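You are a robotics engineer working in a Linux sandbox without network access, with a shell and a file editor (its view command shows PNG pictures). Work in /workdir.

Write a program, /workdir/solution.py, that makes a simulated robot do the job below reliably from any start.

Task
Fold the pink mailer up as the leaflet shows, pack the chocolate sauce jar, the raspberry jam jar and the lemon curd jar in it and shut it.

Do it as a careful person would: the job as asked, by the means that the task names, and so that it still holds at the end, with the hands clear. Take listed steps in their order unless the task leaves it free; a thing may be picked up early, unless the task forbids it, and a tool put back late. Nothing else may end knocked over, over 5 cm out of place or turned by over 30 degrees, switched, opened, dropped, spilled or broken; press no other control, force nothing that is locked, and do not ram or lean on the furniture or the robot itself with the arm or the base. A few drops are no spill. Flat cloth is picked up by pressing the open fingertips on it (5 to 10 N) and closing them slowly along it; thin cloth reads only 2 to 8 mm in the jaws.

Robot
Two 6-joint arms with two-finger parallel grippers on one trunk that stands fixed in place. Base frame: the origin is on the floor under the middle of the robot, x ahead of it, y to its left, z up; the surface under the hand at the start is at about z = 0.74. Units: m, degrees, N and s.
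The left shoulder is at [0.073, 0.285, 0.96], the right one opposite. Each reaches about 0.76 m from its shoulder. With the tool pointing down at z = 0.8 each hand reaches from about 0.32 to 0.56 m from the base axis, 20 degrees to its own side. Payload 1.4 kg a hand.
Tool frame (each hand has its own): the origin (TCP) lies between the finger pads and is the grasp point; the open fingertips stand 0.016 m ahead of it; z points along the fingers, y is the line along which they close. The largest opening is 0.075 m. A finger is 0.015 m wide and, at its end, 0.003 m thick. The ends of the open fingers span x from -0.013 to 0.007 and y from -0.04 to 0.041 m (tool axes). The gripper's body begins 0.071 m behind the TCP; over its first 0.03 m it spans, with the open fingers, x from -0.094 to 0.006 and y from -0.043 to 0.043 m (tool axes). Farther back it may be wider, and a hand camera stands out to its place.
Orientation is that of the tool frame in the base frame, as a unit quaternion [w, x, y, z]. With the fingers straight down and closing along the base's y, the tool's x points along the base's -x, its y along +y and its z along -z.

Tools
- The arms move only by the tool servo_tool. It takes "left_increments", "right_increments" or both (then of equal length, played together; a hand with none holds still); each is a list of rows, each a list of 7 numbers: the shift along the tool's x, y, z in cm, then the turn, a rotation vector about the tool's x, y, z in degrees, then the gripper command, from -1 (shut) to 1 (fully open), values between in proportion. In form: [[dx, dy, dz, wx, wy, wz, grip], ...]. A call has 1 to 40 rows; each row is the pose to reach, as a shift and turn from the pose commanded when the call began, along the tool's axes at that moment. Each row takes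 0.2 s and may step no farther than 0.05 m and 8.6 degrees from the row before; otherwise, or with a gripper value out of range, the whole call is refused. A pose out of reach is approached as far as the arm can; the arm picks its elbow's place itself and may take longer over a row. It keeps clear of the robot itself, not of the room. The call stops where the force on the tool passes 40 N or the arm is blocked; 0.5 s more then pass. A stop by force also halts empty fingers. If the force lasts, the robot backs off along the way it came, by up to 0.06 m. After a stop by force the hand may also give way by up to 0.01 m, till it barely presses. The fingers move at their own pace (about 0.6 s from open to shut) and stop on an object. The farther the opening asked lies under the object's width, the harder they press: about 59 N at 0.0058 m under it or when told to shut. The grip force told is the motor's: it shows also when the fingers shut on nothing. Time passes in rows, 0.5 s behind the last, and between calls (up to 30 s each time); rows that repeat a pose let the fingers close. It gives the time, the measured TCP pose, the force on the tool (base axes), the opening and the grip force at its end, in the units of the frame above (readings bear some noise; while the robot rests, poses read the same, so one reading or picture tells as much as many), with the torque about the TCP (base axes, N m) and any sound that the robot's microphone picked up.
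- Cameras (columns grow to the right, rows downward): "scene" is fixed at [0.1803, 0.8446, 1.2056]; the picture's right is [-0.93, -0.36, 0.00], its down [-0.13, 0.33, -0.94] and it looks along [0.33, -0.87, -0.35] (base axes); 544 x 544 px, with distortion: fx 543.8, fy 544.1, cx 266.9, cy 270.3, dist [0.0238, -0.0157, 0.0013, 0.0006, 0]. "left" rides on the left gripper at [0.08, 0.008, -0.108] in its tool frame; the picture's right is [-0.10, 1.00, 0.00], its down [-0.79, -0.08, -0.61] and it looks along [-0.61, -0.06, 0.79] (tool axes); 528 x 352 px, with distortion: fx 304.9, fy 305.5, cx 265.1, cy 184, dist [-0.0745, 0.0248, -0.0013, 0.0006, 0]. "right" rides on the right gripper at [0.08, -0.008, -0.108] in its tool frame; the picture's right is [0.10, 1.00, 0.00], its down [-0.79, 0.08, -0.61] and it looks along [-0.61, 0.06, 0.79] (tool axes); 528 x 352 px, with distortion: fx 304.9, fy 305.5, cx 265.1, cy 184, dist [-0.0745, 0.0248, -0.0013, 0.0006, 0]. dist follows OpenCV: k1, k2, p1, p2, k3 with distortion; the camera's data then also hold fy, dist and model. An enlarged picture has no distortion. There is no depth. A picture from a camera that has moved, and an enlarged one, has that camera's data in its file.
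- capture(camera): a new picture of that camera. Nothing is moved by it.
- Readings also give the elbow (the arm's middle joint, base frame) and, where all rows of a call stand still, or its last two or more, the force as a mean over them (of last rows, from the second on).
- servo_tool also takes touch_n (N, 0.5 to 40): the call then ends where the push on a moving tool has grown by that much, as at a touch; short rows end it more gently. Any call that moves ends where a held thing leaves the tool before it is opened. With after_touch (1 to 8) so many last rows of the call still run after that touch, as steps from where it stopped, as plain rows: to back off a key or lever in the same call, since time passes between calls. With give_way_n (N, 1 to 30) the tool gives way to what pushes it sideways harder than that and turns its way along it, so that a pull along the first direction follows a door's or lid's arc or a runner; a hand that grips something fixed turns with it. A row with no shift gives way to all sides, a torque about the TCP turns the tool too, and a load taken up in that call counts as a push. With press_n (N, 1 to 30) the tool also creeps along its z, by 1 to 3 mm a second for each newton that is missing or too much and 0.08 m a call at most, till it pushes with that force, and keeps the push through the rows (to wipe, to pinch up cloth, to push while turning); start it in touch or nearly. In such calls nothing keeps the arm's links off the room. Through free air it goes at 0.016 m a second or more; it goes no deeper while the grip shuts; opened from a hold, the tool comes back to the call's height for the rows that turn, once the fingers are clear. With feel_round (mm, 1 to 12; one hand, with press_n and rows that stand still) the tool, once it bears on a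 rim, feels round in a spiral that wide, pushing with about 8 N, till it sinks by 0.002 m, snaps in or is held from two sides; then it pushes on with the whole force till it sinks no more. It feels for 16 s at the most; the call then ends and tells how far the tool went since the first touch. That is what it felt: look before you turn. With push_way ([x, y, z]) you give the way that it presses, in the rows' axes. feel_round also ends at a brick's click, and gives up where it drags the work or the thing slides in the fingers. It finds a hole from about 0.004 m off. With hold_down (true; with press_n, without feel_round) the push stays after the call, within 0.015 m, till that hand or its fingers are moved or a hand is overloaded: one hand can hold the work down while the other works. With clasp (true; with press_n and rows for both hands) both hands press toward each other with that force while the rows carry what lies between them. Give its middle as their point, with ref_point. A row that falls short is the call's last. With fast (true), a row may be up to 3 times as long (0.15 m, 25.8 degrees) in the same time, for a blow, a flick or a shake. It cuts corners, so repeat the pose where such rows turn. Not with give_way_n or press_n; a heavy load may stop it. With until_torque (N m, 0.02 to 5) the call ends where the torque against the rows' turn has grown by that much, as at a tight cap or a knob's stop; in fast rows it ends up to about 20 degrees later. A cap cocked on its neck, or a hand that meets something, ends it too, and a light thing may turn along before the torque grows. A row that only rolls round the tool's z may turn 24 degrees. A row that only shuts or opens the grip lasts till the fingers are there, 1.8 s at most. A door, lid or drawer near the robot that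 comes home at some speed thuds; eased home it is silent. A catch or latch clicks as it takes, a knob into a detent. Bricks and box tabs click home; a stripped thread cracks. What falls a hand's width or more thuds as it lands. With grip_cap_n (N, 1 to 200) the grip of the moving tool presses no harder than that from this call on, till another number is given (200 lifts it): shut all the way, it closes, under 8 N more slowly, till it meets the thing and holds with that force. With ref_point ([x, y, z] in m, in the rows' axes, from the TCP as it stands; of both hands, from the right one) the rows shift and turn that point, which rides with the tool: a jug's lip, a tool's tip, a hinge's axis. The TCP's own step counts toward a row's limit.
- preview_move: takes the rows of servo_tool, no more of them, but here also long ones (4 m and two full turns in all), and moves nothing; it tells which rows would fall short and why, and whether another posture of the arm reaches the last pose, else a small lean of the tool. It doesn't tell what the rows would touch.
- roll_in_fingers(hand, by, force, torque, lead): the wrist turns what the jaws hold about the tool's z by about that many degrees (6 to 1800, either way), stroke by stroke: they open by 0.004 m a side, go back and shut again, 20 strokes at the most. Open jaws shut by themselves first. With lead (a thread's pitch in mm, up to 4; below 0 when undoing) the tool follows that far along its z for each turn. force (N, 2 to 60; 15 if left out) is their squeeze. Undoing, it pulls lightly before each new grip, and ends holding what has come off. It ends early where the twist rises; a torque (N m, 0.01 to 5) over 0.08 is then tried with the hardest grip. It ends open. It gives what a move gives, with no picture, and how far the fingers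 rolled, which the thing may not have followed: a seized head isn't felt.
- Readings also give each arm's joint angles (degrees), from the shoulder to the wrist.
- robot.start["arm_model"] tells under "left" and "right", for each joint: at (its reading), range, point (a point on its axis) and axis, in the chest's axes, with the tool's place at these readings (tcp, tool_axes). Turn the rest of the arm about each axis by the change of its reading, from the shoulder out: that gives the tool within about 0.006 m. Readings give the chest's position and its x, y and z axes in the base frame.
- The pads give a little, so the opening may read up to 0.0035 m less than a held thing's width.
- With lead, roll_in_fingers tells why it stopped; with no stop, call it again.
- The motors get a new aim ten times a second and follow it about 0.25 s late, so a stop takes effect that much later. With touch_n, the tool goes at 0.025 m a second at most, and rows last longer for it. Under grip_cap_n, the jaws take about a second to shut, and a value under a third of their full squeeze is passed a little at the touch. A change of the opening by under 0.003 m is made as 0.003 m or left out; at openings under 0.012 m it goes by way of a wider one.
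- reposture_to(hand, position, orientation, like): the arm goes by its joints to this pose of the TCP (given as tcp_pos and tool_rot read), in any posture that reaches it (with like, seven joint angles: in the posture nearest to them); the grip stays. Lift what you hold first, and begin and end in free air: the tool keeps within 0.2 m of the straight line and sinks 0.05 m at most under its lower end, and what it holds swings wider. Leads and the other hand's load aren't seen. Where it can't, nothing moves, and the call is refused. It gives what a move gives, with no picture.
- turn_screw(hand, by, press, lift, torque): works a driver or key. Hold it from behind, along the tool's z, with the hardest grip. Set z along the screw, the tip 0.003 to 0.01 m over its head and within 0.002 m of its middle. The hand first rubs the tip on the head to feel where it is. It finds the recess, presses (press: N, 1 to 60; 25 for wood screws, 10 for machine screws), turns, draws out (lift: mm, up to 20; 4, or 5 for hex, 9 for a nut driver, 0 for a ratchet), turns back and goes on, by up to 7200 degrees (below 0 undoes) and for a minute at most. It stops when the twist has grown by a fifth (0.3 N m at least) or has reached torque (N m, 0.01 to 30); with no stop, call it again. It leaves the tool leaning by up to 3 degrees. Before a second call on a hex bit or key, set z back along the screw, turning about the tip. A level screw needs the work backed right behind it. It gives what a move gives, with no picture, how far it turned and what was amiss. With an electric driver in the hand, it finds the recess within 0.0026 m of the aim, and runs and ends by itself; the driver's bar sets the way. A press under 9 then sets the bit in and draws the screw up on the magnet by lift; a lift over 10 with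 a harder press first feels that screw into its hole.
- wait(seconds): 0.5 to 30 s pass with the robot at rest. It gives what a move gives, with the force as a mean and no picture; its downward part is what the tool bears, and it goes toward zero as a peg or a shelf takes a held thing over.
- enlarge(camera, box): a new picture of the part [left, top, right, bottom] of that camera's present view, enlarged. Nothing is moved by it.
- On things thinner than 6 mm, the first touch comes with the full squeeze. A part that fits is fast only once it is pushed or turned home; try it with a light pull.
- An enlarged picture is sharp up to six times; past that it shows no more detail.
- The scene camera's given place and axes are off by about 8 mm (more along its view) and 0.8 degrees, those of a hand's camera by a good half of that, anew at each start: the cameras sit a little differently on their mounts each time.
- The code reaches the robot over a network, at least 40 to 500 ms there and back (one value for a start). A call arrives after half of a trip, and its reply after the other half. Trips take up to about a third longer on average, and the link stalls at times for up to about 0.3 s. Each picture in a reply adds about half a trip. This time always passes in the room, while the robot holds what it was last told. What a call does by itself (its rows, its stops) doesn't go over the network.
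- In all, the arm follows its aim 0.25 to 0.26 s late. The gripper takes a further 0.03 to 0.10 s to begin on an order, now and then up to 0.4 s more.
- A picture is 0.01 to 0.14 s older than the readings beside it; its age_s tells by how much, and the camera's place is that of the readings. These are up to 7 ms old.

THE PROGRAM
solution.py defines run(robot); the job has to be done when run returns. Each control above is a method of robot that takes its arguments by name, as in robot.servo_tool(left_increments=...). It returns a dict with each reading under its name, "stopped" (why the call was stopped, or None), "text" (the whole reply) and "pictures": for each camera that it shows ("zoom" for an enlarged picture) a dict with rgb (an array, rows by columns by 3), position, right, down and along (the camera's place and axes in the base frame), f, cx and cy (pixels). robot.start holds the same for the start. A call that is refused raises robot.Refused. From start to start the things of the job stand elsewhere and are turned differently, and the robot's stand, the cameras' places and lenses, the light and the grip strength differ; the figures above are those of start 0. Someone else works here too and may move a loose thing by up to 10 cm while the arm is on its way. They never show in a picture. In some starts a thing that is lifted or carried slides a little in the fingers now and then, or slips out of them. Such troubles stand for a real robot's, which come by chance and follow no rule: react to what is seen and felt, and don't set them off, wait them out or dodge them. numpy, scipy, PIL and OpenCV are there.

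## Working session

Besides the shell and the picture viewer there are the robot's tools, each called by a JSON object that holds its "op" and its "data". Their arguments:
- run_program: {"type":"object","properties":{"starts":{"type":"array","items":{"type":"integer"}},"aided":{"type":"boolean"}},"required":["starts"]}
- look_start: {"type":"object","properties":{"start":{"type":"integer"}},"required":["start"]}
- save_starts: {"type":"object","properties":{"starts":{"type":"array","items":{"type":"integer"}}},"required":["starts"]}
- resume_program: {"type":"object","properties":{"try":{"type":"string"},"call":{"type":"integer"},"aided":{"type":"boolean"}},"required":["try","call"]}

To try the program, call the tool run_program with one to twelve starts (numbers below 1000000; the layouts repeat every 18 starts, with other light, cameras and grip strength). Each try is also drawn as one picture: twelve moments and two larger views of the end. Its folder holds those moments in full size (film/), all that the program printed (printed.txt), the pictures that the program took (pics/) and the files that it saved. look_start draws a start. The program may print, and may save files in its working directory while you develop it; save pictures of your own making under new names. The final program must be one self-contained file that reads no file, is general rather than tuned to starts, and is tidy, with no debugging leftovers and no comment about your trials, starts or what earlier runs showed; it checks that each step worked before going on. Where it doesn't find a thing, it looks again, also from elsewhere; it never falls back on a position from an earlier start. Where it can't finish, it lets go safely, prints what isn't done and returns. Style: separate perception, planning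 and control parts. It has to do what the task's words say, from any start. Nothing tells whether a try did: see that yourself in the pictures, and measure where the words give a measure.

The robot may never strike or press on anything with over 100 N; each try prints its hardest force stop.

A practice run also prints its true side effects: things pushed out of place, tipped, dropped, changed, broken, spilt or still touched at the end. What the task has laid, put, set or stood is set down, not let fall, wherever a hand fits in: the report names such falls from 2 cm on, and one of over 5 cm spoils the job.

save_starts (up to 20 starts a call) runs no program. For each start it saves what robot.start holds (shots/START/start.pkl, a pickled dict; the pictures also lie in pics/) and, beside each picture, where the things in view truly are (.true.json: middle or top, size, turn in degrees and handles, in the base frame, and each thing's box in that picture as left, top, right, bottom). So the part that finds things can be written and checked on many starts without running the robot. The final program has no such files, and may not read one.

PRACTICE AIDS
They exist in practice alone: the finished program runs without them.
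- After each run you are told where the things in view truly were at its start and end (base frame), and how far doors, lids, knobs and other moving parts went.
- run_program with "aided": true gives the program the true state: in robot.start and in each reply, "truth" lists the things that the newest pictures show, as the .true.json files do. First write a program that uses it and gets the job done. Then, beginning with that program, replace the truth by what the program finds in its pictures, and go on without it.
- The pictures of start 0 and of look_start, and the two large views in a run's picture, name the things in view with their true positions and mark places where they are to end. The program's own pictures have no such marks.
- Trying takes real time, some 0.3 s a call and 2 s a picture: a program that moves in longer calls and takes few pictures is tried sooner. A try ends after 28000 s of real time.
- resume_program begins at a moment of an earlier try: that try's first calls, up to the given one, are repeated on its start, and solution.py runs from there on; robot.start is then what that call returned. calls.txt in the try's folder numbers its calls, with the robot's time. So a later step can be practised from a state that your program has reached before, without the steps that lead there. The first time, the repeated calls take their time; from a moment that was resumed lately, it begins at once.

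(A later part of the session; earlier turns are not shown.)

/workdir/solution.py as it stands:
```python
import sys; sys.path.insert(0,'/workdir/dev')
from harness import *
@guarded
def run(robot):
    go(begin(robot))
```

```bash
cd /workdir; for r in runs/086_*; do echo "### $r"; cat $r/printed.txt | tail -5; grep -E "==|TROUBLE|STOP|FAILED|OOR|release|click|  ears " $r/log.txt | cut -c1-150; done
```

```text
### runs/086_start234
making room: the raspberry jam jar is not in the fingers
== CK 51 calibrated t=88.8 (350 -98 -123) 
TROUBLE the raspberry jam jar is not in the fingers
== CK 69 making room t=116.3 (350 -98 -123) 
== CK 92 making room t=151.4 (350 -98 -123) 
== CK 117 making room t=192.2 (350 -98 -123) 
== CK 148 moving the mailer t=239.5 (356 -40 -121) 
#166 STOP stopped in row 7 (right hand): the held thing left the tool; the commanded pose is now the measured one
== CK 184 lifting the front wall t=349.6 (357 -45 -121) front:61
== CK 204 folding the front wall t=384.5 (364 -45 -122) front:78
== CK 264 folding the back wall t=502.6 (316 -19 -113) front:76 rbe:-5 back:81 lbe:-5
== CK 281 moving the mailer t=532.1 (351 43 -91) front:78 rbe:-5 back:78 lbe:-5
== CK 330 folding the right ears t=614.8 (349 43 -92) front:72 rbe:94 rfe:92 back:59 lbe:-5
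== CK 379 folding the left ears t=701.3 (349 43 -92) front:70 rbe:94 lfe:94 rfe:92 back:61 lbe:93
== CK 411 raising the left outer wall t=756.2 (347 30 -93) front:78 rbe:94 lfe:94 low:45 rfe:92 back:64 lbe:93
== CK 445 raising the right outer wall t=811.7 (336 44 -92) front:78 row:46 low:45 back:66
== CK 465 moving the mailer t=843.9 (358 45 -91) front:78 row:45 low:44 back:67
#548  > heard: click, click
== CK 560 locking the right inner wall t=1020.7 (358 37 -91) front:88 rwt:91 riw:89 row:90 low:33 back:88
#593 STOP stopped in row 1 (left hand): the held thing left the tool; the commanded pose is now the measured one
#593  > heard: click, click
== CK 612 locking the left inner wall t=1110.1 (359 48 -94) 
== CK 640 opening the lid t=1158.0 (361 37 -93) lid:-19
== CK 687 packing the raspberry jam jar t=1235.4 (363 38 -94) lid:-18
== CK 723 packing the lemon curd jar t=1299.9 (360 38 -95) lid:-18
== CK 752 packing the chocolate sauce jar t=1352.4 (363 36 -93) lid:-18
== CK 789 folding the left wing t=1408.9 (374 37 -93) lid:-14 lW:98 tuck:7
== CK 808 moving the mailer t=1440.4 (354 45 -91) lid:-14 lW:98 tuck:7
== CK 844 folding the right wing t=1496.3 (362 46 -89) rW:100 lid:-14 lW:98 tuck:7
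== CK 866 folding the tuck t=1534.8 (364 44 -89) rW:100 lid:-16 lW:98 tuck:49
== CK 909 shutting the lid t=1612.8 (367 45 -92) rW:100 lid:91 lW:97 tuck:88
== CK 910 end t=1618.4 (367 45 -92) rW:100 lid:91 lW:97 tuck:88
### runs/086_start238
making room: the raspberry jam jar seems to have been moved
locking the right inner wall: the tabs did not click
== CK 51 calibrated t=79.7 (289 -69 -65) 
TROUBLE the raspberry jam jar seems to have been moved
== CK 64 making room t=95.0 (289 -69 -65) 
== CK 87 making room t=126.1 (289 -69 -65) 
== CK 111 making room t=158.1 (289 -69 -65) 
== CK 142 moving the mailer t=200.4 (314 -52 -89) 
== CK 167 moving the mailer t=236.6 (341 -29 -116) 
== CK 190 moving the mailer t=267.2 (351 -30 -118) 
#206 STOP stopped in row 7 (right hand): the held thing left the tool; the commanded pose is now the measured one
== CK 223 lifting the front wall t=367.8 (348 -40 -118) front:52
== CK 243 folding the front wall t=399.3 (350 -38 -118) front:75
== CK 264 folding the front wall t=432.2 (354 -39 -118) front:79
== CK 325 folding the back wall t=540.4 (299 -17 -116) back:68 front:79
== CK 343 moving the mailer t=568.8 (351 40 -91) back:65 front:79
== CK 392 folding the right ears t=643.5 (353 41 -90) rfe:94 rbe:93 back:54 front:68
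== CK 444 folding the left ears t=724.9 (351 40 -90) lbe:93 rfe:93 rbe:92 back:50 front:72 lfe:90
== CK 478 raising the left outer wall t=777.2 (342 28 -90) low:45 lbe:93 rfe:93 rbe:92 back:54 front:80 lfe:90
== CK 513 raising the right outer wall t=828.5 (335 38 -89) low:44 row:45 back:55 front:80
== CK 530 moving the mailer t=854.3 (359 45 -89) low:44 row:44 back:56 front:80
TROUBLE the tabs did not click
== CK 660 locking the right inner wall t=1076.8 (343 50 -94) rwt:41 low:37 riw:70 row:52 back:81 front:81
== CK 677 moving the mailer t=1104.2 (360 45 -90) rwt:41 low:37 riw:70 row:52 back:64 front:80
#713 STOP stopped in row 1 (right hand): the held thing left the tool; the commanded pose is now the measured one
#734 STOP stopped in row 1 (right hand): the held thing left the tool; the commanded pose is now the measured one
#738  > heard: click, click
== CK 754 locking the right inner wall t=1242.3 (361 38 -88) rwt:84 low:29 riw:96 row:90 back:88 front:90 lfe:83
#788 STOP stopped in row 1 (left hand): the held thing left the tool; the commanded pose is now the measured one
#791 STOP stopped in row 1 (left hand): the held thing left the tool; the commanded pose is now the measured one
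#791  > heard: click, click
== CK 810 locking the left inner wall t=1329.0 (372 44 -92) rwt:83 riw:96
== CK 829 moving the mailer t=1357.6 (350 43 -90) rwt:83 riw:96
== CK 856 opening the lid t=1396.8 (347 34 -88) rwt:83 riw:97 lid:-20
== CK 900 packing the raspberry jam jar t=1462.4 (350 35 -89) rwt:83 riw:97 lid:-19
== CK 938 packing the lemon curd jar t=1520.1 (347 34 -91) rwt:83 riw:97 lid:-19
== CK 965 packing the chocolate sauce jar t=1565.3 (350 33 -89) rwt:82 riw:97 lid:-19
== CK 1002 folding the left wing t=1614.6 (363 36 -91) rwt:82 riw:97 lW:99 lid:-15 tuck:7
== CK 1038 folding the right wing t=1665.0 (369 35 -89) rwt:82 riw:97 lW:99 lid:-15 tuck:7 rW:97
== CK 1061 folding the tuck t=1700.1 (371 31 -90) rwt:82 riw:97 lW:99 lid:-15 tuck:48 rW:97
== CK 1080 moving the mailer t=1727.4 (351 44 -90) rwt:82 riw:97 lW:99 lid:-15 tuck:48 rW:97
== CK 1123 shutting the lid t=1796.4 (353 45 -91) rwt:82 riw:98 lW:99 lid:91 tuck:88 rW:97
== CK 1124 end t=1802.1 (353 45 -91) rwt:82 riw:98 lW:99 lid:91 tuck:88 rW:97
### runs/086_start247
lifting the front wall: stopped in row 4 (right hand): the force on the tool passed its limit at 40 N (the readings are from after the stop); the commanded pose is now the measured one
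== CK 51 calibrated t=91.5 (449 -73 -102) 
== CK 74 making room t=127.7 (449 -73 -102) 
== CK 97 making room t=167.1 (449 -73 -102) 
== CK 128 moving the mailer t=218.9 (352 -31 -119) 
#140 STOP stopped in row 4 (right hand): the force on the tool passed its limit at 40 N (the readings are from after the stop); the commanded pose is 
TROUBLE stopped in row 4 (right hand): the force on the tool passed its limit at 40 N (the readings are from after the stop); the commanded pose is no
== CK 154 lifting the front wall t=291.2 (351 -30 -119) front:11
#169 STOP stopped in row 3 (right hand): the held thing left the tool; the commanded pose is now the measured one
== CK 184 lifting the front wall t=376.8 (353 -26 -118) front:61
== CK 205 folding the front wall t=413.6 (357 -24 -118) front:78
== CK 266 folding the back wall t=535.6 (318 -21 -109) front:76 rbe:-7 back:82 lbe:-7
== CK 284 moving the mailer t=566.8 (349 41 -90) front:78 rbe:-7 back:80 lbe:-7
== CK 334 folding the right ears t=654.1 (349 41 -90) rfe:94 front:72 rbe:96 back:61 lbe:-6
== CK 385 folding the left ears t=745.6 (347 41 -89) rfe:94 lfe:93 front:71 rbe:96 back:61 lbe:94
== CK 419 raising the left outer wall t=806.7 (340 31 -90) rfe:94 lfe:93 front:78 rbe:95 low:46 back:65 lbe:94
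== CK 452 raising the right outer wall t=865.0 (331 41 -89) row:46 front:78 rbe:95 low:45 back:66
== CK 470 moving the mailer t=896.0 (356 43 -90) row:46 front:78 rbe:95 low:45 back:67
#508 STOP stopped in row 8 (right hand): the held thing left the tool; the commanded pose is now the measured one
#511 STOP stopped in row 1 (right hand): the held thing left the tool; the commanded pose is now the measured one
#511  > heard: click, click
== CK 529 locking the right inner wall t=1005.5 (361 42 -85) riw:88 rwt:91 row:90 lfe:83 front:89 low:36 back:91
#572  > heard: click, click
#574  > right hand OOR: row 1 (row 1: the arm can't take that pose from this posture; short by 0.0 m and 6.0 degrees)
== CK 588 locking the left inner wall t=1109.5 (371 48 -87) 
== CK 606 moving the mailer t=1142.0 (350 46 -89) 
== CK 633 opening the lid t=1188.5 (344 34 -87) lid:-18
== CK 679 packing the raspberry jam jar t=1267.1 (345 35 -88) lid:-18
== CK 714 packing the lemon curd jar t=1331.2 (341 34 -89) lid:-18
== CK 742 packing the chocolate sauce jar t=1383.1 (345 33 -87) lid:-18
== CK 778 folding the left wing t=1440.2 (356 33 -88) lid:-14 tuck:5 lW:99
== CK 813 folding the right wing t=1497.4 (364 33 -86) rW:97 lid:-14 tuck:5 lW:99
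== CK 836 folding the tuck t=1538.0 (367 33 -87) rW:97 lid:-14 tuck:47 lW:99
== CK 854 moving the mailer t=1569.2 (352 43 -90) rW:97 lid:-15 tuck:47 lW:99
== CK 894 shutting the lid t=1644.3 (352 43 -92) rW:97 lid:91 tuck:88 lW:99
== CK 895 end t=1650.3 (352 43 -92) rW:97 lid:91 tuck:88 lW:99
### runs/086_start251
== CK 51 calibrated t=75.2 (291 -8 -61) 
== CK 76 making room t=106.1 (291 -8 -61) 
== CK 99 making room t=138.6 (291 -8 -61) 
== CK 130 moving the mailer t=179.6 (333 -19 -93) 
== CK 155 moving the mailer t=212.0 (328 -27 -111) 
== CK 179 moving the mailer t=243.6 (349 -30 -119) 
== CK 209 lifting the front wall t=340.9 (349 -39 -117) front:52
#216  > right hand OOR: row 3 (row 3: the arm would meet the robot's body; short by 0.005 m and 2.0 degrees)
== CK 231 folding the front wall t=374.3 (357 -33 -116) front:74
== CK 251 folding the front wall t=405.0 (359 -33 -116) front:79
== CK 312 folding the back wall t=508.3 (322 -19 -110) front:76 rbe:-7 back:80 lbe:-7
== CK 330 moving the mailer t=534.4 (350 40 -91) front:79 rbe:-7 back:78 lbe:-7
== CK 380 folding the right ears t=606.4 (352 40 -90) rfe:93 front:67 rbe:91 back:67 lbe:-7
== CK 430 folding the left ears t=681.0 (354 40 -91) rfe:93 front:69 rbe:91 back:65 lbe:90 lfe:93
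== CK 464 raising the left outer wall t=729.7 (346 30 -92) rfe:93 front:79 rbe:91 back:67 lbe:90 low:44 lfe:93
== CK 498 raising the right outer wall t=779.0 (338 41 -91) row:44 front:79 back:68 low:44
== CK 516 moving the mailer t=804.2 (359 48 -91) row:44 front:79 back:68 low:44
#559 STOP stopped in row 1 (right hand): the held thing left the tool; the commanded pose is now the measured one
#559  > heard: click, click
== CK 577 locking the right inner wall t=899.3 (366 46 -85) row:90 rwt:89 riw:90 front:91 back:90 low:33 lfe:85
#619  > heard: click, click
== CK 634 locking the left inner wall t=992.0 (370 57 -89) 
== CK 652 moving the mailer t=1017.7 (350 45 -91) 
== CK 681 opening the lid t=1057.4 (344 35 -89) lid:-20
== CK 728 packing the raspberry jam jar t=1121.9 (346 36 -90) lid:-19
== CK 765 packing the lemon curd jar t=1176.8 (344 35 -91) lid:-19
== CK 796 packing the chocolate sauce jar t=1224.0 (346 34 -90) lid:-19
== CK 832 folding the left wing t=1270.1 (355 34 -91) lW:97 lid:-15 tuck:7
== CK 867 folding the right wing t=1316.3 (360 35 -90) lW:96 lid:-15 tuck:7 rW:96
== CK 890 folding the tuck t=1349.2 (362 34 -91) lW:96 lid:-15 tuck:47 rW:96
== CK 935 shutting the lid t=1418.1 (359 34 -92) lW:96 lid:91 tuck:88 rW:96
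== CK 936 end t=1423.1 (359 34 -92) lW:96 lid:91 tuck:88 rW:96
```

```bash
cd /workdir; awk '/CK 530/,/CK 754/' runs/086_start238/log.txt | cut -c1-175
```

```text
== CK 530 moving the mailer t=854.3 (359 45 -89) low:44 row:44 back:56 front:80
   error [-2.2  0.5 -1. ] 
   glance 0.73 0.99 1922 [ 0.4  0.5 -0.1]
#539 ears l [-100    1   55] miss [ 0 -1 -3] w23.4/0 F [-1  0 16] (360 46 -90) low:31 row:44 back:86 front:91
#547 ears l [-99   0  55] miss [-1  0 -3] w22.5/0 F [-1  0 16] (360 46 -90) low:31 row:44 back:84 front:91
#551 sweep r [-172    3   92] miss [-1  0  0] w0.0/29 F [-1  1 -1] (360 46 -90) low:32 row:53 back:84 front:91
#553 sweep r [-127    2  111] miss [2 2 2] w2.1/0 F [-1  1  0] (360 46 -90) rwt:2 low:32 riw:2 row:79 back:84 front:91
#555 sweep r [-96   3 109] miss [ 3  0 -1] w19.8/0 F [-2 -1  1] (360 46 -90) rwt:13 low:32 riw:12 row:90 back:84 front:91
#557 roll 130 r [-72   4 109] miss [-1 -1 -3] w32.7/0 F [-2 -1  1] (360 46 -90) rwt:26 low:32 riw:14 row:90 back:84 front:91
#559 roll 154 r [-55   3  94] miss [-4  0 -2] w55.8/0 F [ 0 -1  2] (360 46 -90) rwt:52 low:32 riw:12 row:90 back:84 front:91
#561 roll 178 r [-52   3  73] miss [-1  0 -2] w67.8/0 F [ 0 -1  2] (360 46 -90) rwt:69 low:32 riw:20 row:90 back:84 front:91
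#563 roll 202 r [-56   4  54] miss [ 1 -1 -1] w66.3/0 F [1 0 2] (360 46 -90) rwt:73 low:32 riw:41 row:89 back:84 front:91
#565 roll 226 r [-54   9  36] miss [-4 -7 -5] w50.4/0 F [1 0 2] (360 46 -90) rwt:75 low:32 riw:57 row:89 lbe:94 back:84 front:91
#567 roll 250 r [-76   3  14] miss [0 0 1] w30.0/0 F [ 0 -1  1] (360 46 -90) rwt:76 low:32 riw:85 row:89 lbe:95 back:84 front:91
#569 tilted r [-91  33  22] miss [-7  6  1] w30.0/1 F [-1 -1  0] (362 47 -89) rwt:71 low:32 riw:85 row:88 lbe:95 back:84 front:91
#570 narrow r [-95  39  25] miss [-3  0 -2] w19.2/0 F [1 0 0] (362 47 -88) rwt:67 low:32 riw:101 row:89 lbe:96 back:84 front:91
#571 palm r [-92  40  17] miss [-6 -1 -2] w19.2/1 F [1 1 7] (362 47 -88) rwt:69 low:32 riw:100 row:89 lbe:96 back:84 front:91
#573 nipped 12 r [-93  40  17] miss [-5 -1 -2] w16.2/0 F [1 2 6] (362 47 -88) rwt:71 low:32 riw:102 row:89 lbe:97 back:84 front:91
#577 nipped 9 r [-94  40  17] miss [-4 -1 -2] w13.2/1 F [0 1 7] (362 48 -88) rwt:70 low:32 riw:106 row:90 lbe:98 back:84 front:91 lfe:95
#581 nipped 7 r [-93  40  17] miss [-5 -1 -2] w12.6/0 F [1 2 6] (362 49 -88) rwt:69 low:33 riw:107 row:90 lbe:98 back:84 front:91 lfe:96
#585 nipped 4 r [-94  40  17] miss [-4 -1 -2] w12.9/1 F [-1  0  6] (362 49 -88) rwt:70 low:33 riw:107 row:90 lbe:99 back:84 front:91 lfe:97
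#586 home r [-91  40  17] miss [-7 -1 -4] w12.6/1 F [-1 -1 16] (362 49 -88) rwt:70 low:33 riw:107 row:90 lbe:99 back:84 front:91 lfe:97
#587 tilted r [-95  34  27] miss [-3  5  3] w29.7/0 F [ 1 -1  0] (362 49 -88) rwt:64 low:33 riw:98 row:89 lbe:99 back:84 front:91 lfe:97
#590 narrow r [-97  37  29] miss [-1  2  1] w12.6/0 F [1 0 0] (362 50 -88) rwt:66 low:33 riw:111 row:90 lbe:99 back:84 front:91 lfe:98
#591 palm r [-92  39  17] miss [-6  0 -2] w12.6/0 F [ 1  1 14] (362 50 -88) rwt:70 low:33 riw:107 row:90 lbe:99 back:84 front:91 lfe:98
#595 nipped 10 r [-91  39  17] miss [-7  0 -2] w14.4/0 F [ 2  1 11] (362 50 -88) rwt:71 low:33 riw:104 row:90 lbe:100 back:84 front:91 lfe:98
#599 nipped 8 r [-92  39  17] miss [-6  0 -2] w12.6/0 F [ 1  2 12] (362 50 -88) rwt:70 low:33 riw:107 row:90 lbe:100 back:84 front:91 lfe:99
#603 nipped 6 r [-91  39  17] miss [-7  0 -2] w13.5/4 F [ 1  0 13] (362 50 -88) rwt:70 low:33 riw:105 row:90 lbe:100 back:84 front:91 lfe:99
#606 home r [-91  39  17] miss [-7  0 -4] w12.6/2 F [ 0  0 16] (361 51 -88) rwt:70 low:33 riw:107 row:90 back:84 front:91 lfe:100
#609 tilted r [-99  35  26] miss [1 4 4] w30.0/1 F [ 0  1 -1] (362 35 -87 tilt3) rwt:63 low:34 riw:96 row:89 back:81 front:82
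#612 narrow r [-99  37  28] miss [1 2 2] w11.4/1 F [1 1 0] (367 46 -89) rwt:58 low:34 riw:118 row:90 back:81 front:82
#613 palm r [-94  39  18] miss [-4  0 -3] w11.4/1 F [ 0  0 10] (369 48 -89) rwt:63 low:34 riw:114 row:90 back:82 front:82
#615 nipped 12 r [-93  39  17] miss [-5  0 -2] w16.2/0 F [0 0 9] (368 47 -89) rwt:67 low:34 riw:105 row:90 back:82 front:82
#619 nipped 9 r [-93  39  17] miss [-5  0 -2] w12.6/0 F [1 1 8] (368 49 -89) rwt:68 low:34 riw:108 row:90 back:82 front:82
#623 nipped 7 r [-92  38  17] miss [-6  1 -2] w14.1/0 F [ 1  1 11] (367 50 -89) rwt:70 low:34 riw:108 row:90 back:82 front:82
#627 nipped 4 r [-93  39  17] miss [-5  0 -2] w12.3/0 F [ 1  0 11] (367 50 -89) rwt:69 low:34 riw:109 row:90 back:82 front:82
#628 home r [-93  39  17] miss [-5  0 -4] w12.6/0 F [ 2 -1 16] (367 50 -89) rwt:70 low:34 riw:109 row:90 back:82 front:82
#629 tilted r [-99  35  19] miss [1 4 4] w29.7/0 F [ 0  0 -1] (366 38 -89) rwt:61 low:34 riw:98 row:89 back:82 front:82
#630 narrow r [-97  37  21] miss [-1  2  2] w18.9/1 F [-1  1  0] (368 44 -90) rwt:56 low:34 riw:112 row:90 back:81 front:82
#631 palm r [-95  40  18] miss [-3 -1 -3] w18.9/1 F [1 0 5] (370 45 -90) rwt:59 low:34 riw:110 row:90 back:81 front:82
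#635 nipped 10 r [-94  40  18] miss [-4 -1 -3] w14.1/1 F [1 0 5] (369 49 -89) rwt:59 low:34 riw:115 row:90 back:82 front:82
#639 nipped 8 r [-94  40  18] miss [-4 -1 -3] w13.5/0 F [1 1 6] (369 50 -89) rwt:63 low:34 riw:112 row:90 back:82 front:82
#643 nipped 6 r [-92  39  17] miss [-6  0 -2] w12.6/1 F [0 1 5] (367 51 -89) rwt:65 low:34 riw:112 row:90 back:82 front:82
#646 home r [-91  41  18] miss [-7 -2 -5] w12.6/1 F [ 0  0 14] (367 51 -89) rwt:68 low:34 riw:108 row:90 back:82 front:82
TROUBLE the tabs did not click
   survey 0.81 0.98
== CK 660 locking the right inner wall t=1076.8 (343 50 -94) rwt:41 low:37 riw:70 row:52 back:81 front:81
   error [-0.6  0.2 -0.6] back-12
-- locking the right inner wall 2
-- moving the mailer 6
   glance 0.71 0.97 1245 [-1.8  0.   0.2]
#665 pinched front wall l [-51 -59  36] miss [ 0 -1 -1] w2.1/58 F [0 1 0] (346 50 -94) rwt:41 low:37 riw:70 row:52 back:66 front:84
   survey 0.82 0.97
== CK 677 moving the mailer t=1104.2 (360 45 -90) rwt:41 low:37 riw:70 row:52 back:64 front:80
   error [-1.4  0.1 -0.1] 
   glance 0.75 0.99 1893 [-0.3  1.1 -0. ]
#686 ears l [-99   1  55] miss [-1 -1 -3] w23.4/0 F [-2  0 17] (361 45 -90) rwt:41 low:31 riw:70 row:52 back:91 front:90
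#693 ears l [-98  -2  55] miss [-2  2 -3] w23.4/0 F [-1 -2 17] (360 46 -90) rwt:41 low:32 riw:70 row:52 back:84 front:90
#696 sweep r [-108    2   66] miss [-2  1 -1] w71.7/0 F [-1  0 -3] (360 46 -90) rwt:41 low:32 riw:70 row:54 back:84 front:90
#698 sweep r [-91   3  65] miss [ 3 -1  2] w59.7/0 F [-2 -1  1] (360 46 -90) rwt:41 low:32 riw:70 row:76 back:84 front:90
#700 sweep r [-80   2  64] miss [3 0 1] w55.8/1 F [-2 -1  0] (360 46 -90) rwt:41 low:32 riw:70 row:90 back:84 front:90
#702 roll 226 r [-60   6  36] miss [ 0 -3 -6] w47.4/1 F [1 1 2] (360 46 -90) rwt:51 low:32 riw:85 row:88 back:84 front:90
#704 roll 250 r [-76   3  14] miss [ 0 -1  0] w30.3/1 F [-1  0  1] (360 46 -90) rwt:58 low:32 riw:102 row:89 back:84 front:90
#706 tilted r [-91  36  23] miss [-7  3  0] w30.3/0 F [1 0 1] (361 46 -89) rwt:55 low:32 riw:100 row:88 lbe:94 back:84 front:90
#707 narrow r [-95  39  25] miss [-3  0 -2] w19.2/0 F [0 0 0] (361 46 -89) rwt:62 low:32 riw:105 row:89 lbe:95 back:84 front:90
#708 palm r [-93  40  17] miss [-5 -1 -2] w18.9/0 F [0 1 7] (361 46 -89) rwt:68 low:32 riw:101 row:89 lbe:95 back:84 front:90
#710 nipped 12 r [-94  39  17] miss [-4  0 -2] w16.2/0 F [0 1 7] (361 46 -89) rwt:69 low:32 riw:110 row:90 lbe:96 back:84 front:90
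#713 STOP stopped in row 1 (right hand): the held thing left the tool; the commanded pose is now the measured one
#715 nipped 9 r [-96  41  17] miss [-2 -2 -2] w13.2/1 F [1 2 8] (363 47 -90) rwt:70 low:33 riw:106 row:90 back:84 front:90
#719 nipped 7 r [-97  40  16] miss [-1 -1 -1] w12.9/1 F [1 1 8] (363 47 -90) rwt:70 low:33 riw:107 row:90 back:84 front:90
#723 nipped 4 r [-96  40  17] miss [-2 -1 -2] w12.6/0 F [1 1 6] (363 47 -90) rwt:69 low:33 riw:107 row:90 back:84 front:90
#724 home r [-94  40  17] miss [-4 -1 -4] w12.6/0 F [-2  0 16] (363 47 -90) rwt:70 low:33 riw:107 row:90 back:84 front:90
#725 tilted r [-95  33  24] miss [-3  6  6] w29.7/0 F [ 1  0 -1] (363 47 -90) rwt:61 low:33 riw:100 row:89 back:84 front:90
#728 narrow r [-99  35  26] miss [1 4 4] w13.5/1 F [ 0 -1 -1] (363 47 -90) rwt:66 low:33 riw:111 row:90 back:84 front:90
#729 palm r [-95  40  17] miss [-3 -1 -2] w12.9/0 F [ 0  1 14] (363 47 -90) rwt:70 low:33 riw:106 row:90 back:84 front:90
#733 nipped 10 r [-94  40  17] miss [-4 -1 -2] w14.4/0 F [ 1  1 13] (363 47 -90) rwt:70 low:33 riw:107 row:90 back:84 front:90
#734 STOP stopped in row 1 (right hand): the held thing left the tool; the commanded pose is now the measured one
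#738  > heard: click, click
#738 nipped 8 r [-94  40  15] miss [-4 -1  0] w12.6/0 F [ 0  0 14] (365 48 -90) rwt:81 low:33 riw:98 row:90 back:84 front:90
#739 home r [-94  41  15] miss [-4 -2 -2] w12.6/0 F [ 1  0 18] (365 48 -90) rwt:82 low:33 riw:98 row:90 back:84 front:90
   survey 0.81 0.98
== CK 754 locking the right inner wall t=1242.3 (361 38 -88) rwt:84 low:29 riw:96 row:90 back:88 front:90 lfe:83
```

```bash
cd /workdir && awk '/CK 51 /,/CK 92/' runs/086_start234/log.txt | cut -c1-200; awk '/CK 465/,/CK 560/' runs/086_start234/log.txt | grep -vE "sweep" | cut -c1-175; awk '/CK 128/,/CK 184/' runs/086_start247/log.txt | cut -c1-175; grep -E "^14[01]|^139" runs/086_start247/calls.txt | cut -c1-300
```

```text
== CK 51 calibrated t=88.8 (350 -98 -123) 
   error [ 0.  0. -0.] 
   jars rasp [454. 178.] choc [ 421. -398.] lemo [ 554. -344.] | true rasp [457.4 172.6] t0 choc [ 417.2 -395.7] t0 lemo [ 546.8 -341.6] t0
-- making room 6
   close look 0.50 [ 2. -4.]
#57 took raspberry jam jar l [-289  -62   22] miss [0 1 2] w0.0/34 F [0 0 1] (350 -98 -123) 
TROUBLE the raspberry jam jar is not in the fingers
   jar raspberry jam jar 0.70 [419. 251.]
   jar chocolate sauce jar 0.55 [ 420. -397.]
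   jar lemon curd jar 0.68 [ 553. -344.]
== CK 69 making room t=116.3 (350 -98 -123) 
   error [ 0.  0. -0.] 
   jars rasp [419. 251.] choc [ 420. -397.] lemo [ 553. -344.] | true rasp [421.8 246.3] t0 choc [ 417.2 -395.7] t0 lemo [ 546.8 -341.6] t0
-- making room 5
   close look 0.49 [ 3. -3.]
#74 took raspberry jam jar l [-331 -131   24] miss [0 2 0] w42.7/28 F [1 0 2] (350 -98 -123) 
#80 lowered l [-458 -172   35] miss [ 1 -1 -1] w42.7/28 F [ 0  0 -1] (350 -98 -123) 
#81 lowered l [-458 -171   29] miss [ 1 -1 -1] w42.7/28 F [0 0 0] (350 -98 -123) 
#82 lowered l [-458 -172   24] miss [ 1 -1 -3] w42.7/28 F [0 0 2] (350 -98 -123) 
   jar raspberry jam jar 0.68 [456. 380.]
   jar chocolate sauce jar 0.55 [ 420. -397.]
   jar lemon curd jar 0.68 [ 554. -345.]
== CK 92 making room t=151.4 (350 -98 -123) 
== CK 465 moving the mailer t=843.9 (358 45 -91) front:78 row:45 low:44 back:67
   error [-2.6  0.3  0.4] 
   glance 0.79 0.99 1770 [ 1.9  1.9 -0.2]
#475 ears l [-100    4   54] miss [ 0 -4 -2] w22.4/0 F [ 0  1 14] (358 45 -91) front:89 row:45 low:31 back:87
#482 ears l [-101    2   54] miss [ 1 -2 -2] w24.1/0 F [ 0  3 13] (357 45 -90) front:88 row:45 low:32 back:86
#493 roll 142 r [-63   4 102] miss [-2 -1 -2] w44.8/0 F [-3 -1  1] (357 45 -90) front:88 lfe:96 rwt:40 riw:14 row:90 low:32 back:86 lbe:96
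#495 roll 166 r [-50   4  84] miss [-5 -1 -2] w61.6/0 F [-1 -1  2] (357 45 -90) front:88 lfe:96 rwt:66 riw:12 row:89 low:32 back:86 lbe:96
#497 roll 190 r [-54   4  65] miss [ 1 -1 -3] w70.7/1 F [0 1 2] (355 46 -90) front:88 rbe:97 lfe:96 rwt:90 riw:14 row:83 low:32 back:86 lbe:96
#499 roll 214 r [-49   5  49] miss [-6 -2 -7] w57.0/0 F [-1 -2  4] (355 46 -90) front:88 rbe:110 lfe:96 rwt:74 riw:43 row:90 low:32 back:86 lbe:96
#501 roll 238 r [-65   5  23] miss [-1 -2 -2] w39.9/1 F [1 0 3] (355 46 -90) front:88 lfe:97 rwt:98 riw:49 row:89 low:32 back:86 lbe:97
#504 tilted r [-88  37  25] miss [-10   2  -2] w29.4/1 F [2 0 1] (357 47 -89) front:88 lfe:97 rwt:98 riw:57 row:89 low:32 back:89 lbe:99
#505 narrow r [-89  40  27] miss [-9 -1 -4] w19.2/1 F [ 2  0 -1] (359 51 -88) front:88 lfe:103 rwt:79 riw:88 row:89 low:32 back:89 lbe:105
#506 palm r [-90  40  17] miss [-8 -1 -2] w18.9/0 F [1 0 9] (359 54 -88) front:88 lfe:106 rwt:70 riw:107 row:90 low:33 back:89 lbe:107
#510 nipped 10 r [-87  40  17] miss [-11  -1  -2] w14.3/0 F [1 0 7] (359 53 -88) front:88 lfe:106 rwt:70 riw:106 row:90 low:33 back:89 lbe:107
#514 nipped 8 r [-87  40  17] miss [-11  -1  -2] w12.9/0 F [2 0 7] (359 54 -88) front:88 lfe:106 rwt:70 riw:107 row:90 low:33 back:89 lbe:108
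#518 nipped 6 r [-88  40  17] miss [-10  -1  -2] w12.6/0 F [ 0 -2  9] (358 54 -88) front:88 lfe:107 rwt:70 riw:109 row:90 low:33 back:89 lbe:108
#521 home r [-86  41  18] miss [-12  -2  -5] w12.6/0 F [ 2 -2 15] (358 54 -88) front:88 lfe:107 rwt:70 riw:108 row:90 low:33 back:89 lbe:108
#522 tilted r [-98  37  27] miss [0 2 3] w29.7/0 F [ 1 -1 -2] (358 54 -88) front:88 lfe:108 rwt:70 riw:108 row:90 low:33 back:89 lbe:109
#525 narrow r [-91  37  29] miss [-7  2  1] w12.6/0 F [ 2 -1  0] (357 53 -88) front:88 lfe:107 rwt:70 riw:107 row:90 low:33 back:89 lbe:108
#526 palm r [-88  40  17] miss [-10  -1  -2] w12.6/0 F [ 1  0 13] (356 53 -88) front:88 lfe:107 rwt:70 riw:107 row:90 low:33 back:89 lbe:108
#528 nipped 12 r [-87  40  17] miss [-11  -1  -2] w15.4/0 F [ 3  1 12] (356 53 -88) front:88 lfe:107 rwt:70 riw:107 row:90 low:33 back:89 lbe:108
#532 nipped 9 r [-87  40  17] miss [-11  -1  -2] w13.3/0 F [ 3  1 10] (356 53 -88) front:88 lfe:107 rwt:70 riw:109 row:90 low:33 back:89 lbe:108
#536 nipped 7 r [-87  39  17] miss [-11   0  -2] w12.6/0 F [ 2  0 12] (356 53 -89) front:88 lfe:108 rwt:70 riw:107 row:90 low:33 back:89 lbe:106
#540 nipped 4 r [-87  39  17] miss [-11   0  -2] w12.6/0 F [ 1  0 14] (356 53 -89) front:88 lfe:108 rwt:70 riw:109 row:90 low:33 back:89
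#541 home r [-87  40  17] miss [-11  -1  -4] w12.6/0 F [ 1 -1 15] (356 53 -89) front:88 lfe:108 rwt:70 riw:109 row:90 low:33 back:89
#544 tilted r [-100   37   27] miss [2 2 3] w29.4/0 F [-1  0  0] (353 33 -88) front:88 rwt:70 riw:109 row:90 low:34 back:90
#547 narrow r [-98  39  29] miss [0 0 1] w12.6/0 F [1 0 0] (359 47 -91) front:88 rwt:75 riw:104 row:90 low:34 back:87
#548  > heard: click, click
#548 palm r [-96  40  16] miss [-2 -1 -1] w12.6/0 F [ 1  1 10] (359 47 -91) front:88 rwt:80 riw:99 row:90 low:34 back:88
#549 home r [-95  40  15] miss [-3 -1 -2] w12.6/0 F [ 1  0 14] (359 47 -91) front:88 rwt:90 riw:90 row:90 low:34 back:88
   survey 0.78 0.98
== CK 560 locking the right inner wall t=1020.7 (358 37 -91) front:88 rwt:91 riw:89 row:90 low:33 back:88
== CK 128 moving the mailer t=218.9 (352 -31 -119) 
   error [-0.4  0.6 -0.6] 
   glance 0.62 0.97 853 [ 0.4  1.5 -0.2]
#136 closed r [ 29 -56   6] miss [ 0  5 -2] w67.9/9 F [ 0 -4 22] (350 -30 -119) 
#137 rolled r [ 29 -57   7] miss [ 0 -1  7] w42.8/0 F [-2  0 10] (351 -31 -119) front:11
#140 STOP stopped in row 4 (right hand): the force on the tool passed its limit at 40 N (the readings are from after the stop); the commanded pose is now the measured one
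TROUBLE stopped in row 4 (right hand): the force on the tool passed its limit at 40 N (the readings are from after the stop); the commanded pose is now the measured one
   survey 0.96 1.00
== CK 154 lifting the front wall t=291.2 (351 -30 -119) front:11
   error [-0.4  0.8 -0.7] 
-- lifting the front wall 2
   glance 0.63 0.97 869 [ 0.8  1.1 -0.3]
#162 closed r [ 30 -58   6] miss [-1  5 -2] w65.0/7 F [ 1 -4 22] (350 -29 -119) front:11
#163 rolled r [ 29 -56   8] miss [-1  4  0] w57.6/12 F [-1 -1 11] (352 -30 -119) front:65
#167 closed r [ 29 -63   7] miss [ 0  4 -3] w51.2/14 F [ 0 -4 16] (347 -28 -119) front:31
#168 rolled r [ 33 -44  12] miss [-4 -9 -4] w41.3/12 F [-2  3 14] (362 -36 -120) front:91
#169 STOP stopped in row 3 (right hand): the held thing left the tool; the commanded pose is now the measured one
#170 pinched r [ 22 -67  11] miss [ 7 11 -3] w2.1/51 F [ 1 -2 13] (340 -27 -120) front:92
   survey 0.87 0.99
== CK 184 lifting the front wall t=376.8 (353 -26 -118) front:61
139 267.7 s servo_tool
140 271.6 s servo_tool
141 273.1 s servo_tool
```

```bash
cd /workdir && for r in 064 065 066 067 068 069 071; do echo "#### $r"; sed -n '3,40p' runs/${r}_start17/solution.py | grep -nE "grip|nip|cap" | cut -c1-220; grep -vE "sweep|roll [0-9]|ears|glance|survey" runs/${r}_start17/log.txt | tail -14 | cut -c1-140; done
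```

```text
#### 064
14:        rig.follow(side, side_goal(side, m, fold, 2 * (fold < 205)), .5, step=10, grip_cap_n=15)
20:        rig.move({side: wall_clamp(side, m, jaw, height)}, grip_cap_n=sq, step=4, hold=3); show(jaw)
X 559 15 w14.8/0 [ 89.8  69.5 108.4] tab x 94.72 z 3.92 [-102.   -4.    8.] 0.9 82.4 82.3
#560 STOP stopped in row 4 (right hand): the held thing left the tool; the commanded pose is now the measured one
X 561 10 w9.4/1 [ 90.   69.6 110.4] tab x 97.02 z 3.84 [-103.   -4.    8.] 0.1 82.4 82.4
X 562 15 w14.8/1 [ 89.8  69.5 107.6] tab x 93.85 z 3.96 [-102.   -5.    7.] 0.3 82.4 82.4
X 563 9.4 w9.4/2 [ 90.   69.7 110.3] tab x 97.02 z 3.82 [-102.   -4.    7.] 0.7 82.4 82.4
X 564 15 w15.5/0 [ 89.8  69.5 107.8] tab x 94.07 z 3.95 [-103.   -5.    7.] 1.4 82.4 82.4
#565 STOP stopped in row 4 (right hand): the held thing left the tool; the commanded pose is now the measured one
#566 STOP stopped in row 1 (right hand): the held thing left the tool; the commanded pose is now the measured one
X 567 8.6 w8.3/59 [ 90.   69.2 110.9] tab x 97.15 z 3.88 [-103.   -5.    7.] 0.7 82.4 82.5
== CK 567 clamped t=950.9 (349 45 -91) low:32 back:82 front:82 row:90 rwt:69 riw:111
   error [-1.5  3.1  0.6] front+8 back+8 lbe+10 low+14 rfe+6 rbe+4 row-44 riw-180
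X 569 -8 w8.3/59 [ 90.   69.2 110.8] tab x 97.04 z 3.88 [-103.   -5.    7.] 6.2 82.4 82.5
X 570 4 w8.3/60 [ 90.   69.1 110.9] tab x 97.04 z 3.89 [-103.   -5.    8.] -0.8 82.4 82.5
X 571 -10 w8.3/58 [ 90.1  69.2 110.9] tab x 97.14 z 3.87 [-103.   -6.    7.] 8.0 82.4 82.5
#### 065
17:        rig.follow(side, side_goal(side, m, fold, 2 * (fold < 205)), .5, step=10, grip_cap_n=15); show(fold)
== CK 548 rolled t=921.4 (351 48 -90) low:32 lbe:100 back:84 front:86 row:89 rwt:92 riw:66
   error [-3.6  0.1 -0.4] front+4 back+6 low+14 rfe+6 rbe+4 row-43 riw-158
#549 STOP stopped in row 3 (right hand): the held thing left the tool; the commanded pose is now the measured one
X 550 tilt w24.5/4 [89.1 87.  78. ] tab x 80.35 z 4.36 [-92.   7.  12.] 38 [0.  1.4 0.7] 83.8 83.8
X 551 tilt w24.1/3 [89.  86.6 78.8] tab x 80.78 z 4.33 [-94.  14.  13.] 46 [-1.1  0.6  0.5] 83.7 83.7
X 554 settled w24.1/3 [89.  86.4 79.2] tab x 80.99 z 4.29 [-95.  21.  19.] 48 [-1.   0.1 -0.9] 83.7 83.7
X 555 shut w16.2/9 [89.3 73.2 99.5] tab x 88.91 z 4.12 [-101.   25.   23.] 48 [-0.7 -0.6  0.3] 82.7 83.7
X 556 (16, 0) w16.2/9 [ 89.3  72.9 100. ] tab x 89.14 z 4.13 [-101.   26.   21.] 48 [-0.7 -1.3  1.1] 82.7 83.7
X 557 (12, 0) w16.2/9 [ 90.1  71.1 102. ] tab x 89.39 z 4.10 [-101.   26.   18.] 49 [-1.  -0.6  1.3] 82.6 83.7
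#558 STOP stopped in row 5 (right hand): the held thing left the tool; the commanded pose is now the measured one
X 559 (10, 4) w10.4/6 [ 89.9  71.1 109. ] tab x 97.07 z 3.68 [-101.   25.   14.] 49 [-1.7 -0.2  4.3] 82.5 83.7
X 560 (10, 8) w10.4/6 [ 89.9  71.4 108.7] tab x 97.06 z 3.65 [-100.   25.   15.] 49 [-1.6  0.3  7.1] 82.5 83.7
X 561 (10, 12) w10.4/6 [ 89.9  72.  108.1] tab x 97.04 z 3.58 [-99.  26.  15.] 49 [-1.1  0.1 10.2] 82.5 83.7
X 562 (10, 16) w10.4/5 [ 89.9  72.1 108. ] tab x 97.04 z 3.57 [-98.  26.  14.] 49 [-0.6  1.8 14.5] 82.5 83.7
#### 066
16:    rig.move({side: clamp(14,0,48,22,13,8)}, step=2,swing=3, hold=3,grip_cap_n=45); show('shut')
X 548 start w32.0/0 [89.  92.5 65.7] tab x 73.29 z 6.24 [-89.   2.  13.] 32 [0.4 1.1 0.7] 85.5 84.5 [-0.8 -1.1 13.4]
X 549 tilt w29.2/2 [89.  91.9 68.2] tab x 75.23 z 5.53 [-91.  14.  14.] 46 [-1.1 -0.6 -0.4] 85.7 84.5 [-0.9 -0.5 12.2]
X 552 settled w29.2/2 [88.9 92.1 67.4] tab x 74.62 z 5.80 [-91.  21.  17.] 48 [-0.3  0.1 -0.5] 86.0 84.5 [-0.7 -1.  11.8]
X 553 press w29.2/1 [89.  92.7 67.4] tab x 75.23 z 5.44 [-90.  25.  17.] 49 [-2.2  0.9  8.9] 86.1 84.5 [-1.8 -1.9 11.9]
X 554 shut w18.7/36 [89.5 79.3 89.3] tab x 84.29 z 4.15 [-92.  25.  17.] 49 [-2.1 -2.4 14.6] 86.4 84.5 [-1.2 -0.6 12.4]
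X 555 (12, 12) w16.9/40 [89.1 77.  93.5] tab x 86.41 z 4.14 [-92.  25.  18.] 49 [-2.5  0.3 18.9] 86.4 84.5 [-1.4 -0.5 13.6]
X 556 (12, 16) w16.6/37 [89.2 75.9 95.2] tab x 87.09 z 4.12 [-91.  25.  18.] 49 [-2.4 -0.2 22.1] 86.4 84.5 [-1.1 -0.8 12.3]
X 557 (12, 20) w15.8/34 [89.2 75.1 96.6] tab x 87.77 z 4.10 [-91.  25.  18.] 48 [-1.3  0.2 22.2] 86.4 84.5 [-0.7 -1.7 13.2]
X 558 eased w8.6/41 [ 89.9  71.7 108.5] tab x 97.16 z 3.61 [-99.  24.  18.] 48 [1.3 0.4 0.7] 86.7 84.5 [-1.2 -1.  11.8]
X 559 open w59.8/0 [ 89.7  74.3 104.8] tab x 95.87 z 3.36 [-99.  31.  24.] 50 [-0.2 -0.2  0. ] 86.7 84.5 [-1.1 -1.8 12.5]
#### 067
15:    rig.move({side: clamp(15,15,48,22,20)}, step=3,swing=3, hold=2,grip_cap_n=200); show('narrow')
17:    rig.move({side: clamp(15,0,48,22,15,6)}, step=2,swing=3, hold=3,grip_cap_n=50); show('shut')
X 548 start w32.0/0 [89.  92.5 65.7] tab x 73.29 z 6.24 [-89.   2.  13.] 32 [0.4 1.1 0.7] 85.5 84.5 [-0.8 -1.1 13.4]
X 549 tilt w29.2/2 [89. 92. 68.] tab x 75.12 z 5.56 [-91.  13.  15.] 46 [-1.5 -1.3 -0.1] 85.7 84.5 [-0.9 -0.5 12.1]
X 552 settled w29.2/1 [89.  92.4 67.1] tab x 74.61 z 5.71 [-92.  21.  19.] 48 [-0.6 -0.8 -0.2] 86.0 84.6 [-0.8 -1.  12. ]
#553 STOP stopped in row 5 (right hand): the held thing left the tool; the commanded pose is now the measured one
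X 554 narrow w14.8/0 [ 89.6  78.4 100.8] tab x 95.87 z 2.91 [-96.  34.  27.] 50 [-0.5  0.6 -1.2] 87.1 85.5 [-2.6 -0.3 15.8]
#555  > heard: click, click
X 555 press w14.8/0 [89.6 80.5 98.8] tab x 95.93 z 2.66 [-94.  30.  19.] 50 [-1.1 -0.7  3.2] 87.1 85.7 [-0.4  0.3 14.6]
X 556 shut w8.6/49 [89.6 82.1 98.3] tab x 97.11 z 2.47 [-93.  30.  19.] 49 [0.2 1.4 3. ] 87.2 85.7 [-0.5  0.1 14.9]
X 557 loose w19.8/0 [89.6 82.  97.2] tab x 95.79 z 2.49 [-93.  30.  19.] 50 [0.7 2.  3.5] 87.2 85.7 [-0.4 -0.7 15.6]
X 558 (14, 12) w19.8/0 [89.6 82.1 97.2] tab x 95.90 z 2.48 [-91.  30.  19.] 50 [-0.5  1.4  9. ] 87.3 85.7 [-0.7 -0.2 15.8]
X 559 (13, 16) w19.4/0 [89.5 83.8 95.5] tab x 95.88 z 2.29 [-89.  30.  19.] 50 [ 0.   1.8 11.5] 87.3 85.7 [-0.9 -0.7 15.3]
X 560 (12, 20) w19.4/0 [89.5 88.6 90.7] tab x 95.83 z 1.73 [-89.  30.  18.] 49 [-0.6  1.6 17. ] 87.3 85.7 [-1.1 -0.8 16. ]
X 561 eased w19.8/0 [89.5 88.7 90.6] tab x 95.83 z 1.72 [-98.  31.  21.] 49 [ 0.4  0.1 -0.3] 87.4 85.8 [-0.9 -1.9 15.8]
X 562 open w59.8/0 [89.5 88.7 90.6] tab x 95.83 z 1.72 [-97.  33.  25.] 50 [ 0.2  0.3 -1.5] 87.4 85.8 [ 0.  -0.1 16. ]
#### 068
#648  > left hand OOR: row 1 (row 1: the arm would meet the robot's body; short by 0.014 m and 0.0 degrees)
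TROUBLE a hand did not get to its place
== CK 661 moving the mailer t=1106.4 (254 30 -105) low:37 back:75 front:76 row:42
   error [-1.5  0.3 -0.4] 
-- moving the mailer 5
#662  > left hand OOR: row 11 (row 11: the arm would meet the robot's body; short by 0.024 m and 0.0 degrees)
#666  > left hand OOR: row 2 (row 2: the arm would meet the robot's body; short by 0.007 m and 0.0 degrees)
#668  > left hand OOR: row 1 (row 1: the arm would meet the robot's body; short by 0.022 m and 1.0 degrees)
#670  > left hand OOR: row 1 (row 1: the arm would meet the robot's body; short by 0.025 m and 1.0 degrees)
#672  > left hand OOR: row 1 (row 1: the arm would meet the robot's body; short by 0.013 m and 0.0 degrees)
TROUBLE a hand did not get to its place
== CK 685 moving the mailer t=1138.4 (254 30 -105) low:37 back:75 front:76 row:42
   error [-1.5 -0.1 -0.4] 
FAILED Unfinished('moving the mailer')
#### 069
   error [-1.3 -0.7 -0.2] lbe+5 rfe+11 rbe+4
#899 lowered l [-13 -61 126] miss [ 1  0 -1] w74.5/0 F [ 0 -1  1] (354 44 -91) lW:98 lid:46 tuck:68 rW:98
#906 tuck 90 l [-15 -55 106] miss [3 0 2] w56.2/1 F [ 0 -3  2] (354 44 -92) lW:98 lid:49 tuck:89 rW:98
#908 tuck 111 l [-15 -42  99] miss [3 0 1] w45.4/5 F [-1 -4  3] (354 44 -92) lW:98 lid:48 tuck:112 rW:98
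#910 lid 56 l [-14 -43  83] miss [2 2 2] w41.0/10 F [-1 -3  1] (354 44 -92) lW:98 lid:57 tuck:116 rW:98
#911 lid 62 l [-15 -45  73] miss [2 2 3] w41.0/8 F [-1 -2  2] (354 44 -92) lW:98 lid:63 tuck:116 rW:98
#912 lid 68 l [-14 -46  62] miss [2 3 3] w40.7/7 F [ 0 -1  3] (354 44 -92) lW:98 lid:70 tuck:116 rW:98
#914 press 73 l [-12 -17  88] miss [0 0 1] w42.8/0 F [-2  0  1] (354 44 -92) lW:98 lid:73 tuck:102 rW:98
#916 press 82 l [-10 -14  78] miss [-2 -6 -1] w58.0/1 F [-1  0  2] (354 44 -92) lW:98 lid:81 tuck:97 rW:98
#918 press 92 l [ -9 -13  66] miss [-3 -7 -2] w61.9/0 F [0 0 9] (354 44 -92) lW:98 lid:91 tuck:88 rW:98
== CK 930 shutting the lid t=1565.4 (354 44 -92) lW:98 lid:91 tuck:88 rW:98
   error [-0.7 -0.4 -0.2] lbe+5 rfe+11 rbe+4
== CK 931 end t=1571.0 (354 44 -92) lW:98 lid:91 tuck:88 rW:98
   error [-0.7 -0.4 -0.2] lbe+5 rfe+11 rbe+4
#### 071
#550 tilted r [-91  23  20] miss [-7  7  3] w29.2/1 F [1 0 0] (354 49 -89) low:32 lbe:101 back:84 front:86 row:89 rwt:91 riw:67
#551 narrow r [-94  28  22] miss [-4  2  1] w18.7/1 F [0 0 0] (356 52 -88) low:32 lbe:105 back:85 front:87 row:89 rwt:74 riw:96 lfe:97
#552 palm r [-90  32  17] miss [-8 -2 -2] w19.1/2 F [ 0 -1  4] (357 52 -88) low:32 lbe:105 back:85 front:87 row:89 rwt:78 riw:91 lfe:97
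#553 nipped r [-91  31  16] miss [-7 -1 -1] w17.3/0 F [-1  0  8] (357 53 -88) low:32 lbe:106 back:85 front:87 row:89 rwt:73 riw:100 lfe:98
#554 nipped r [-92  31  17] miss [-6 -1 -2] w13.7/0 F [1 1 7] (357 53 -88) low:32 lbe:106 back:86 front:88 row:90 rwt:70 riw:108 lfe:99
#555  > heard: click, click
#555 nipped r [-92  31  15] miss [-6 -1  0] w12.2/0 F [2 0 6] (357 53 -88) low:32 lbe:107 back:86 front:88 row:90 rwt:84 riw:96 lfe:99
#556 home r [-90  31  15] miss [-8 -1 -2] w12.2/0 F [ 2  0 14] (357 53 -88) low:32 lbe:107 back:86 front:88 row:90 rwt:86 riw:94 lfe:99
```

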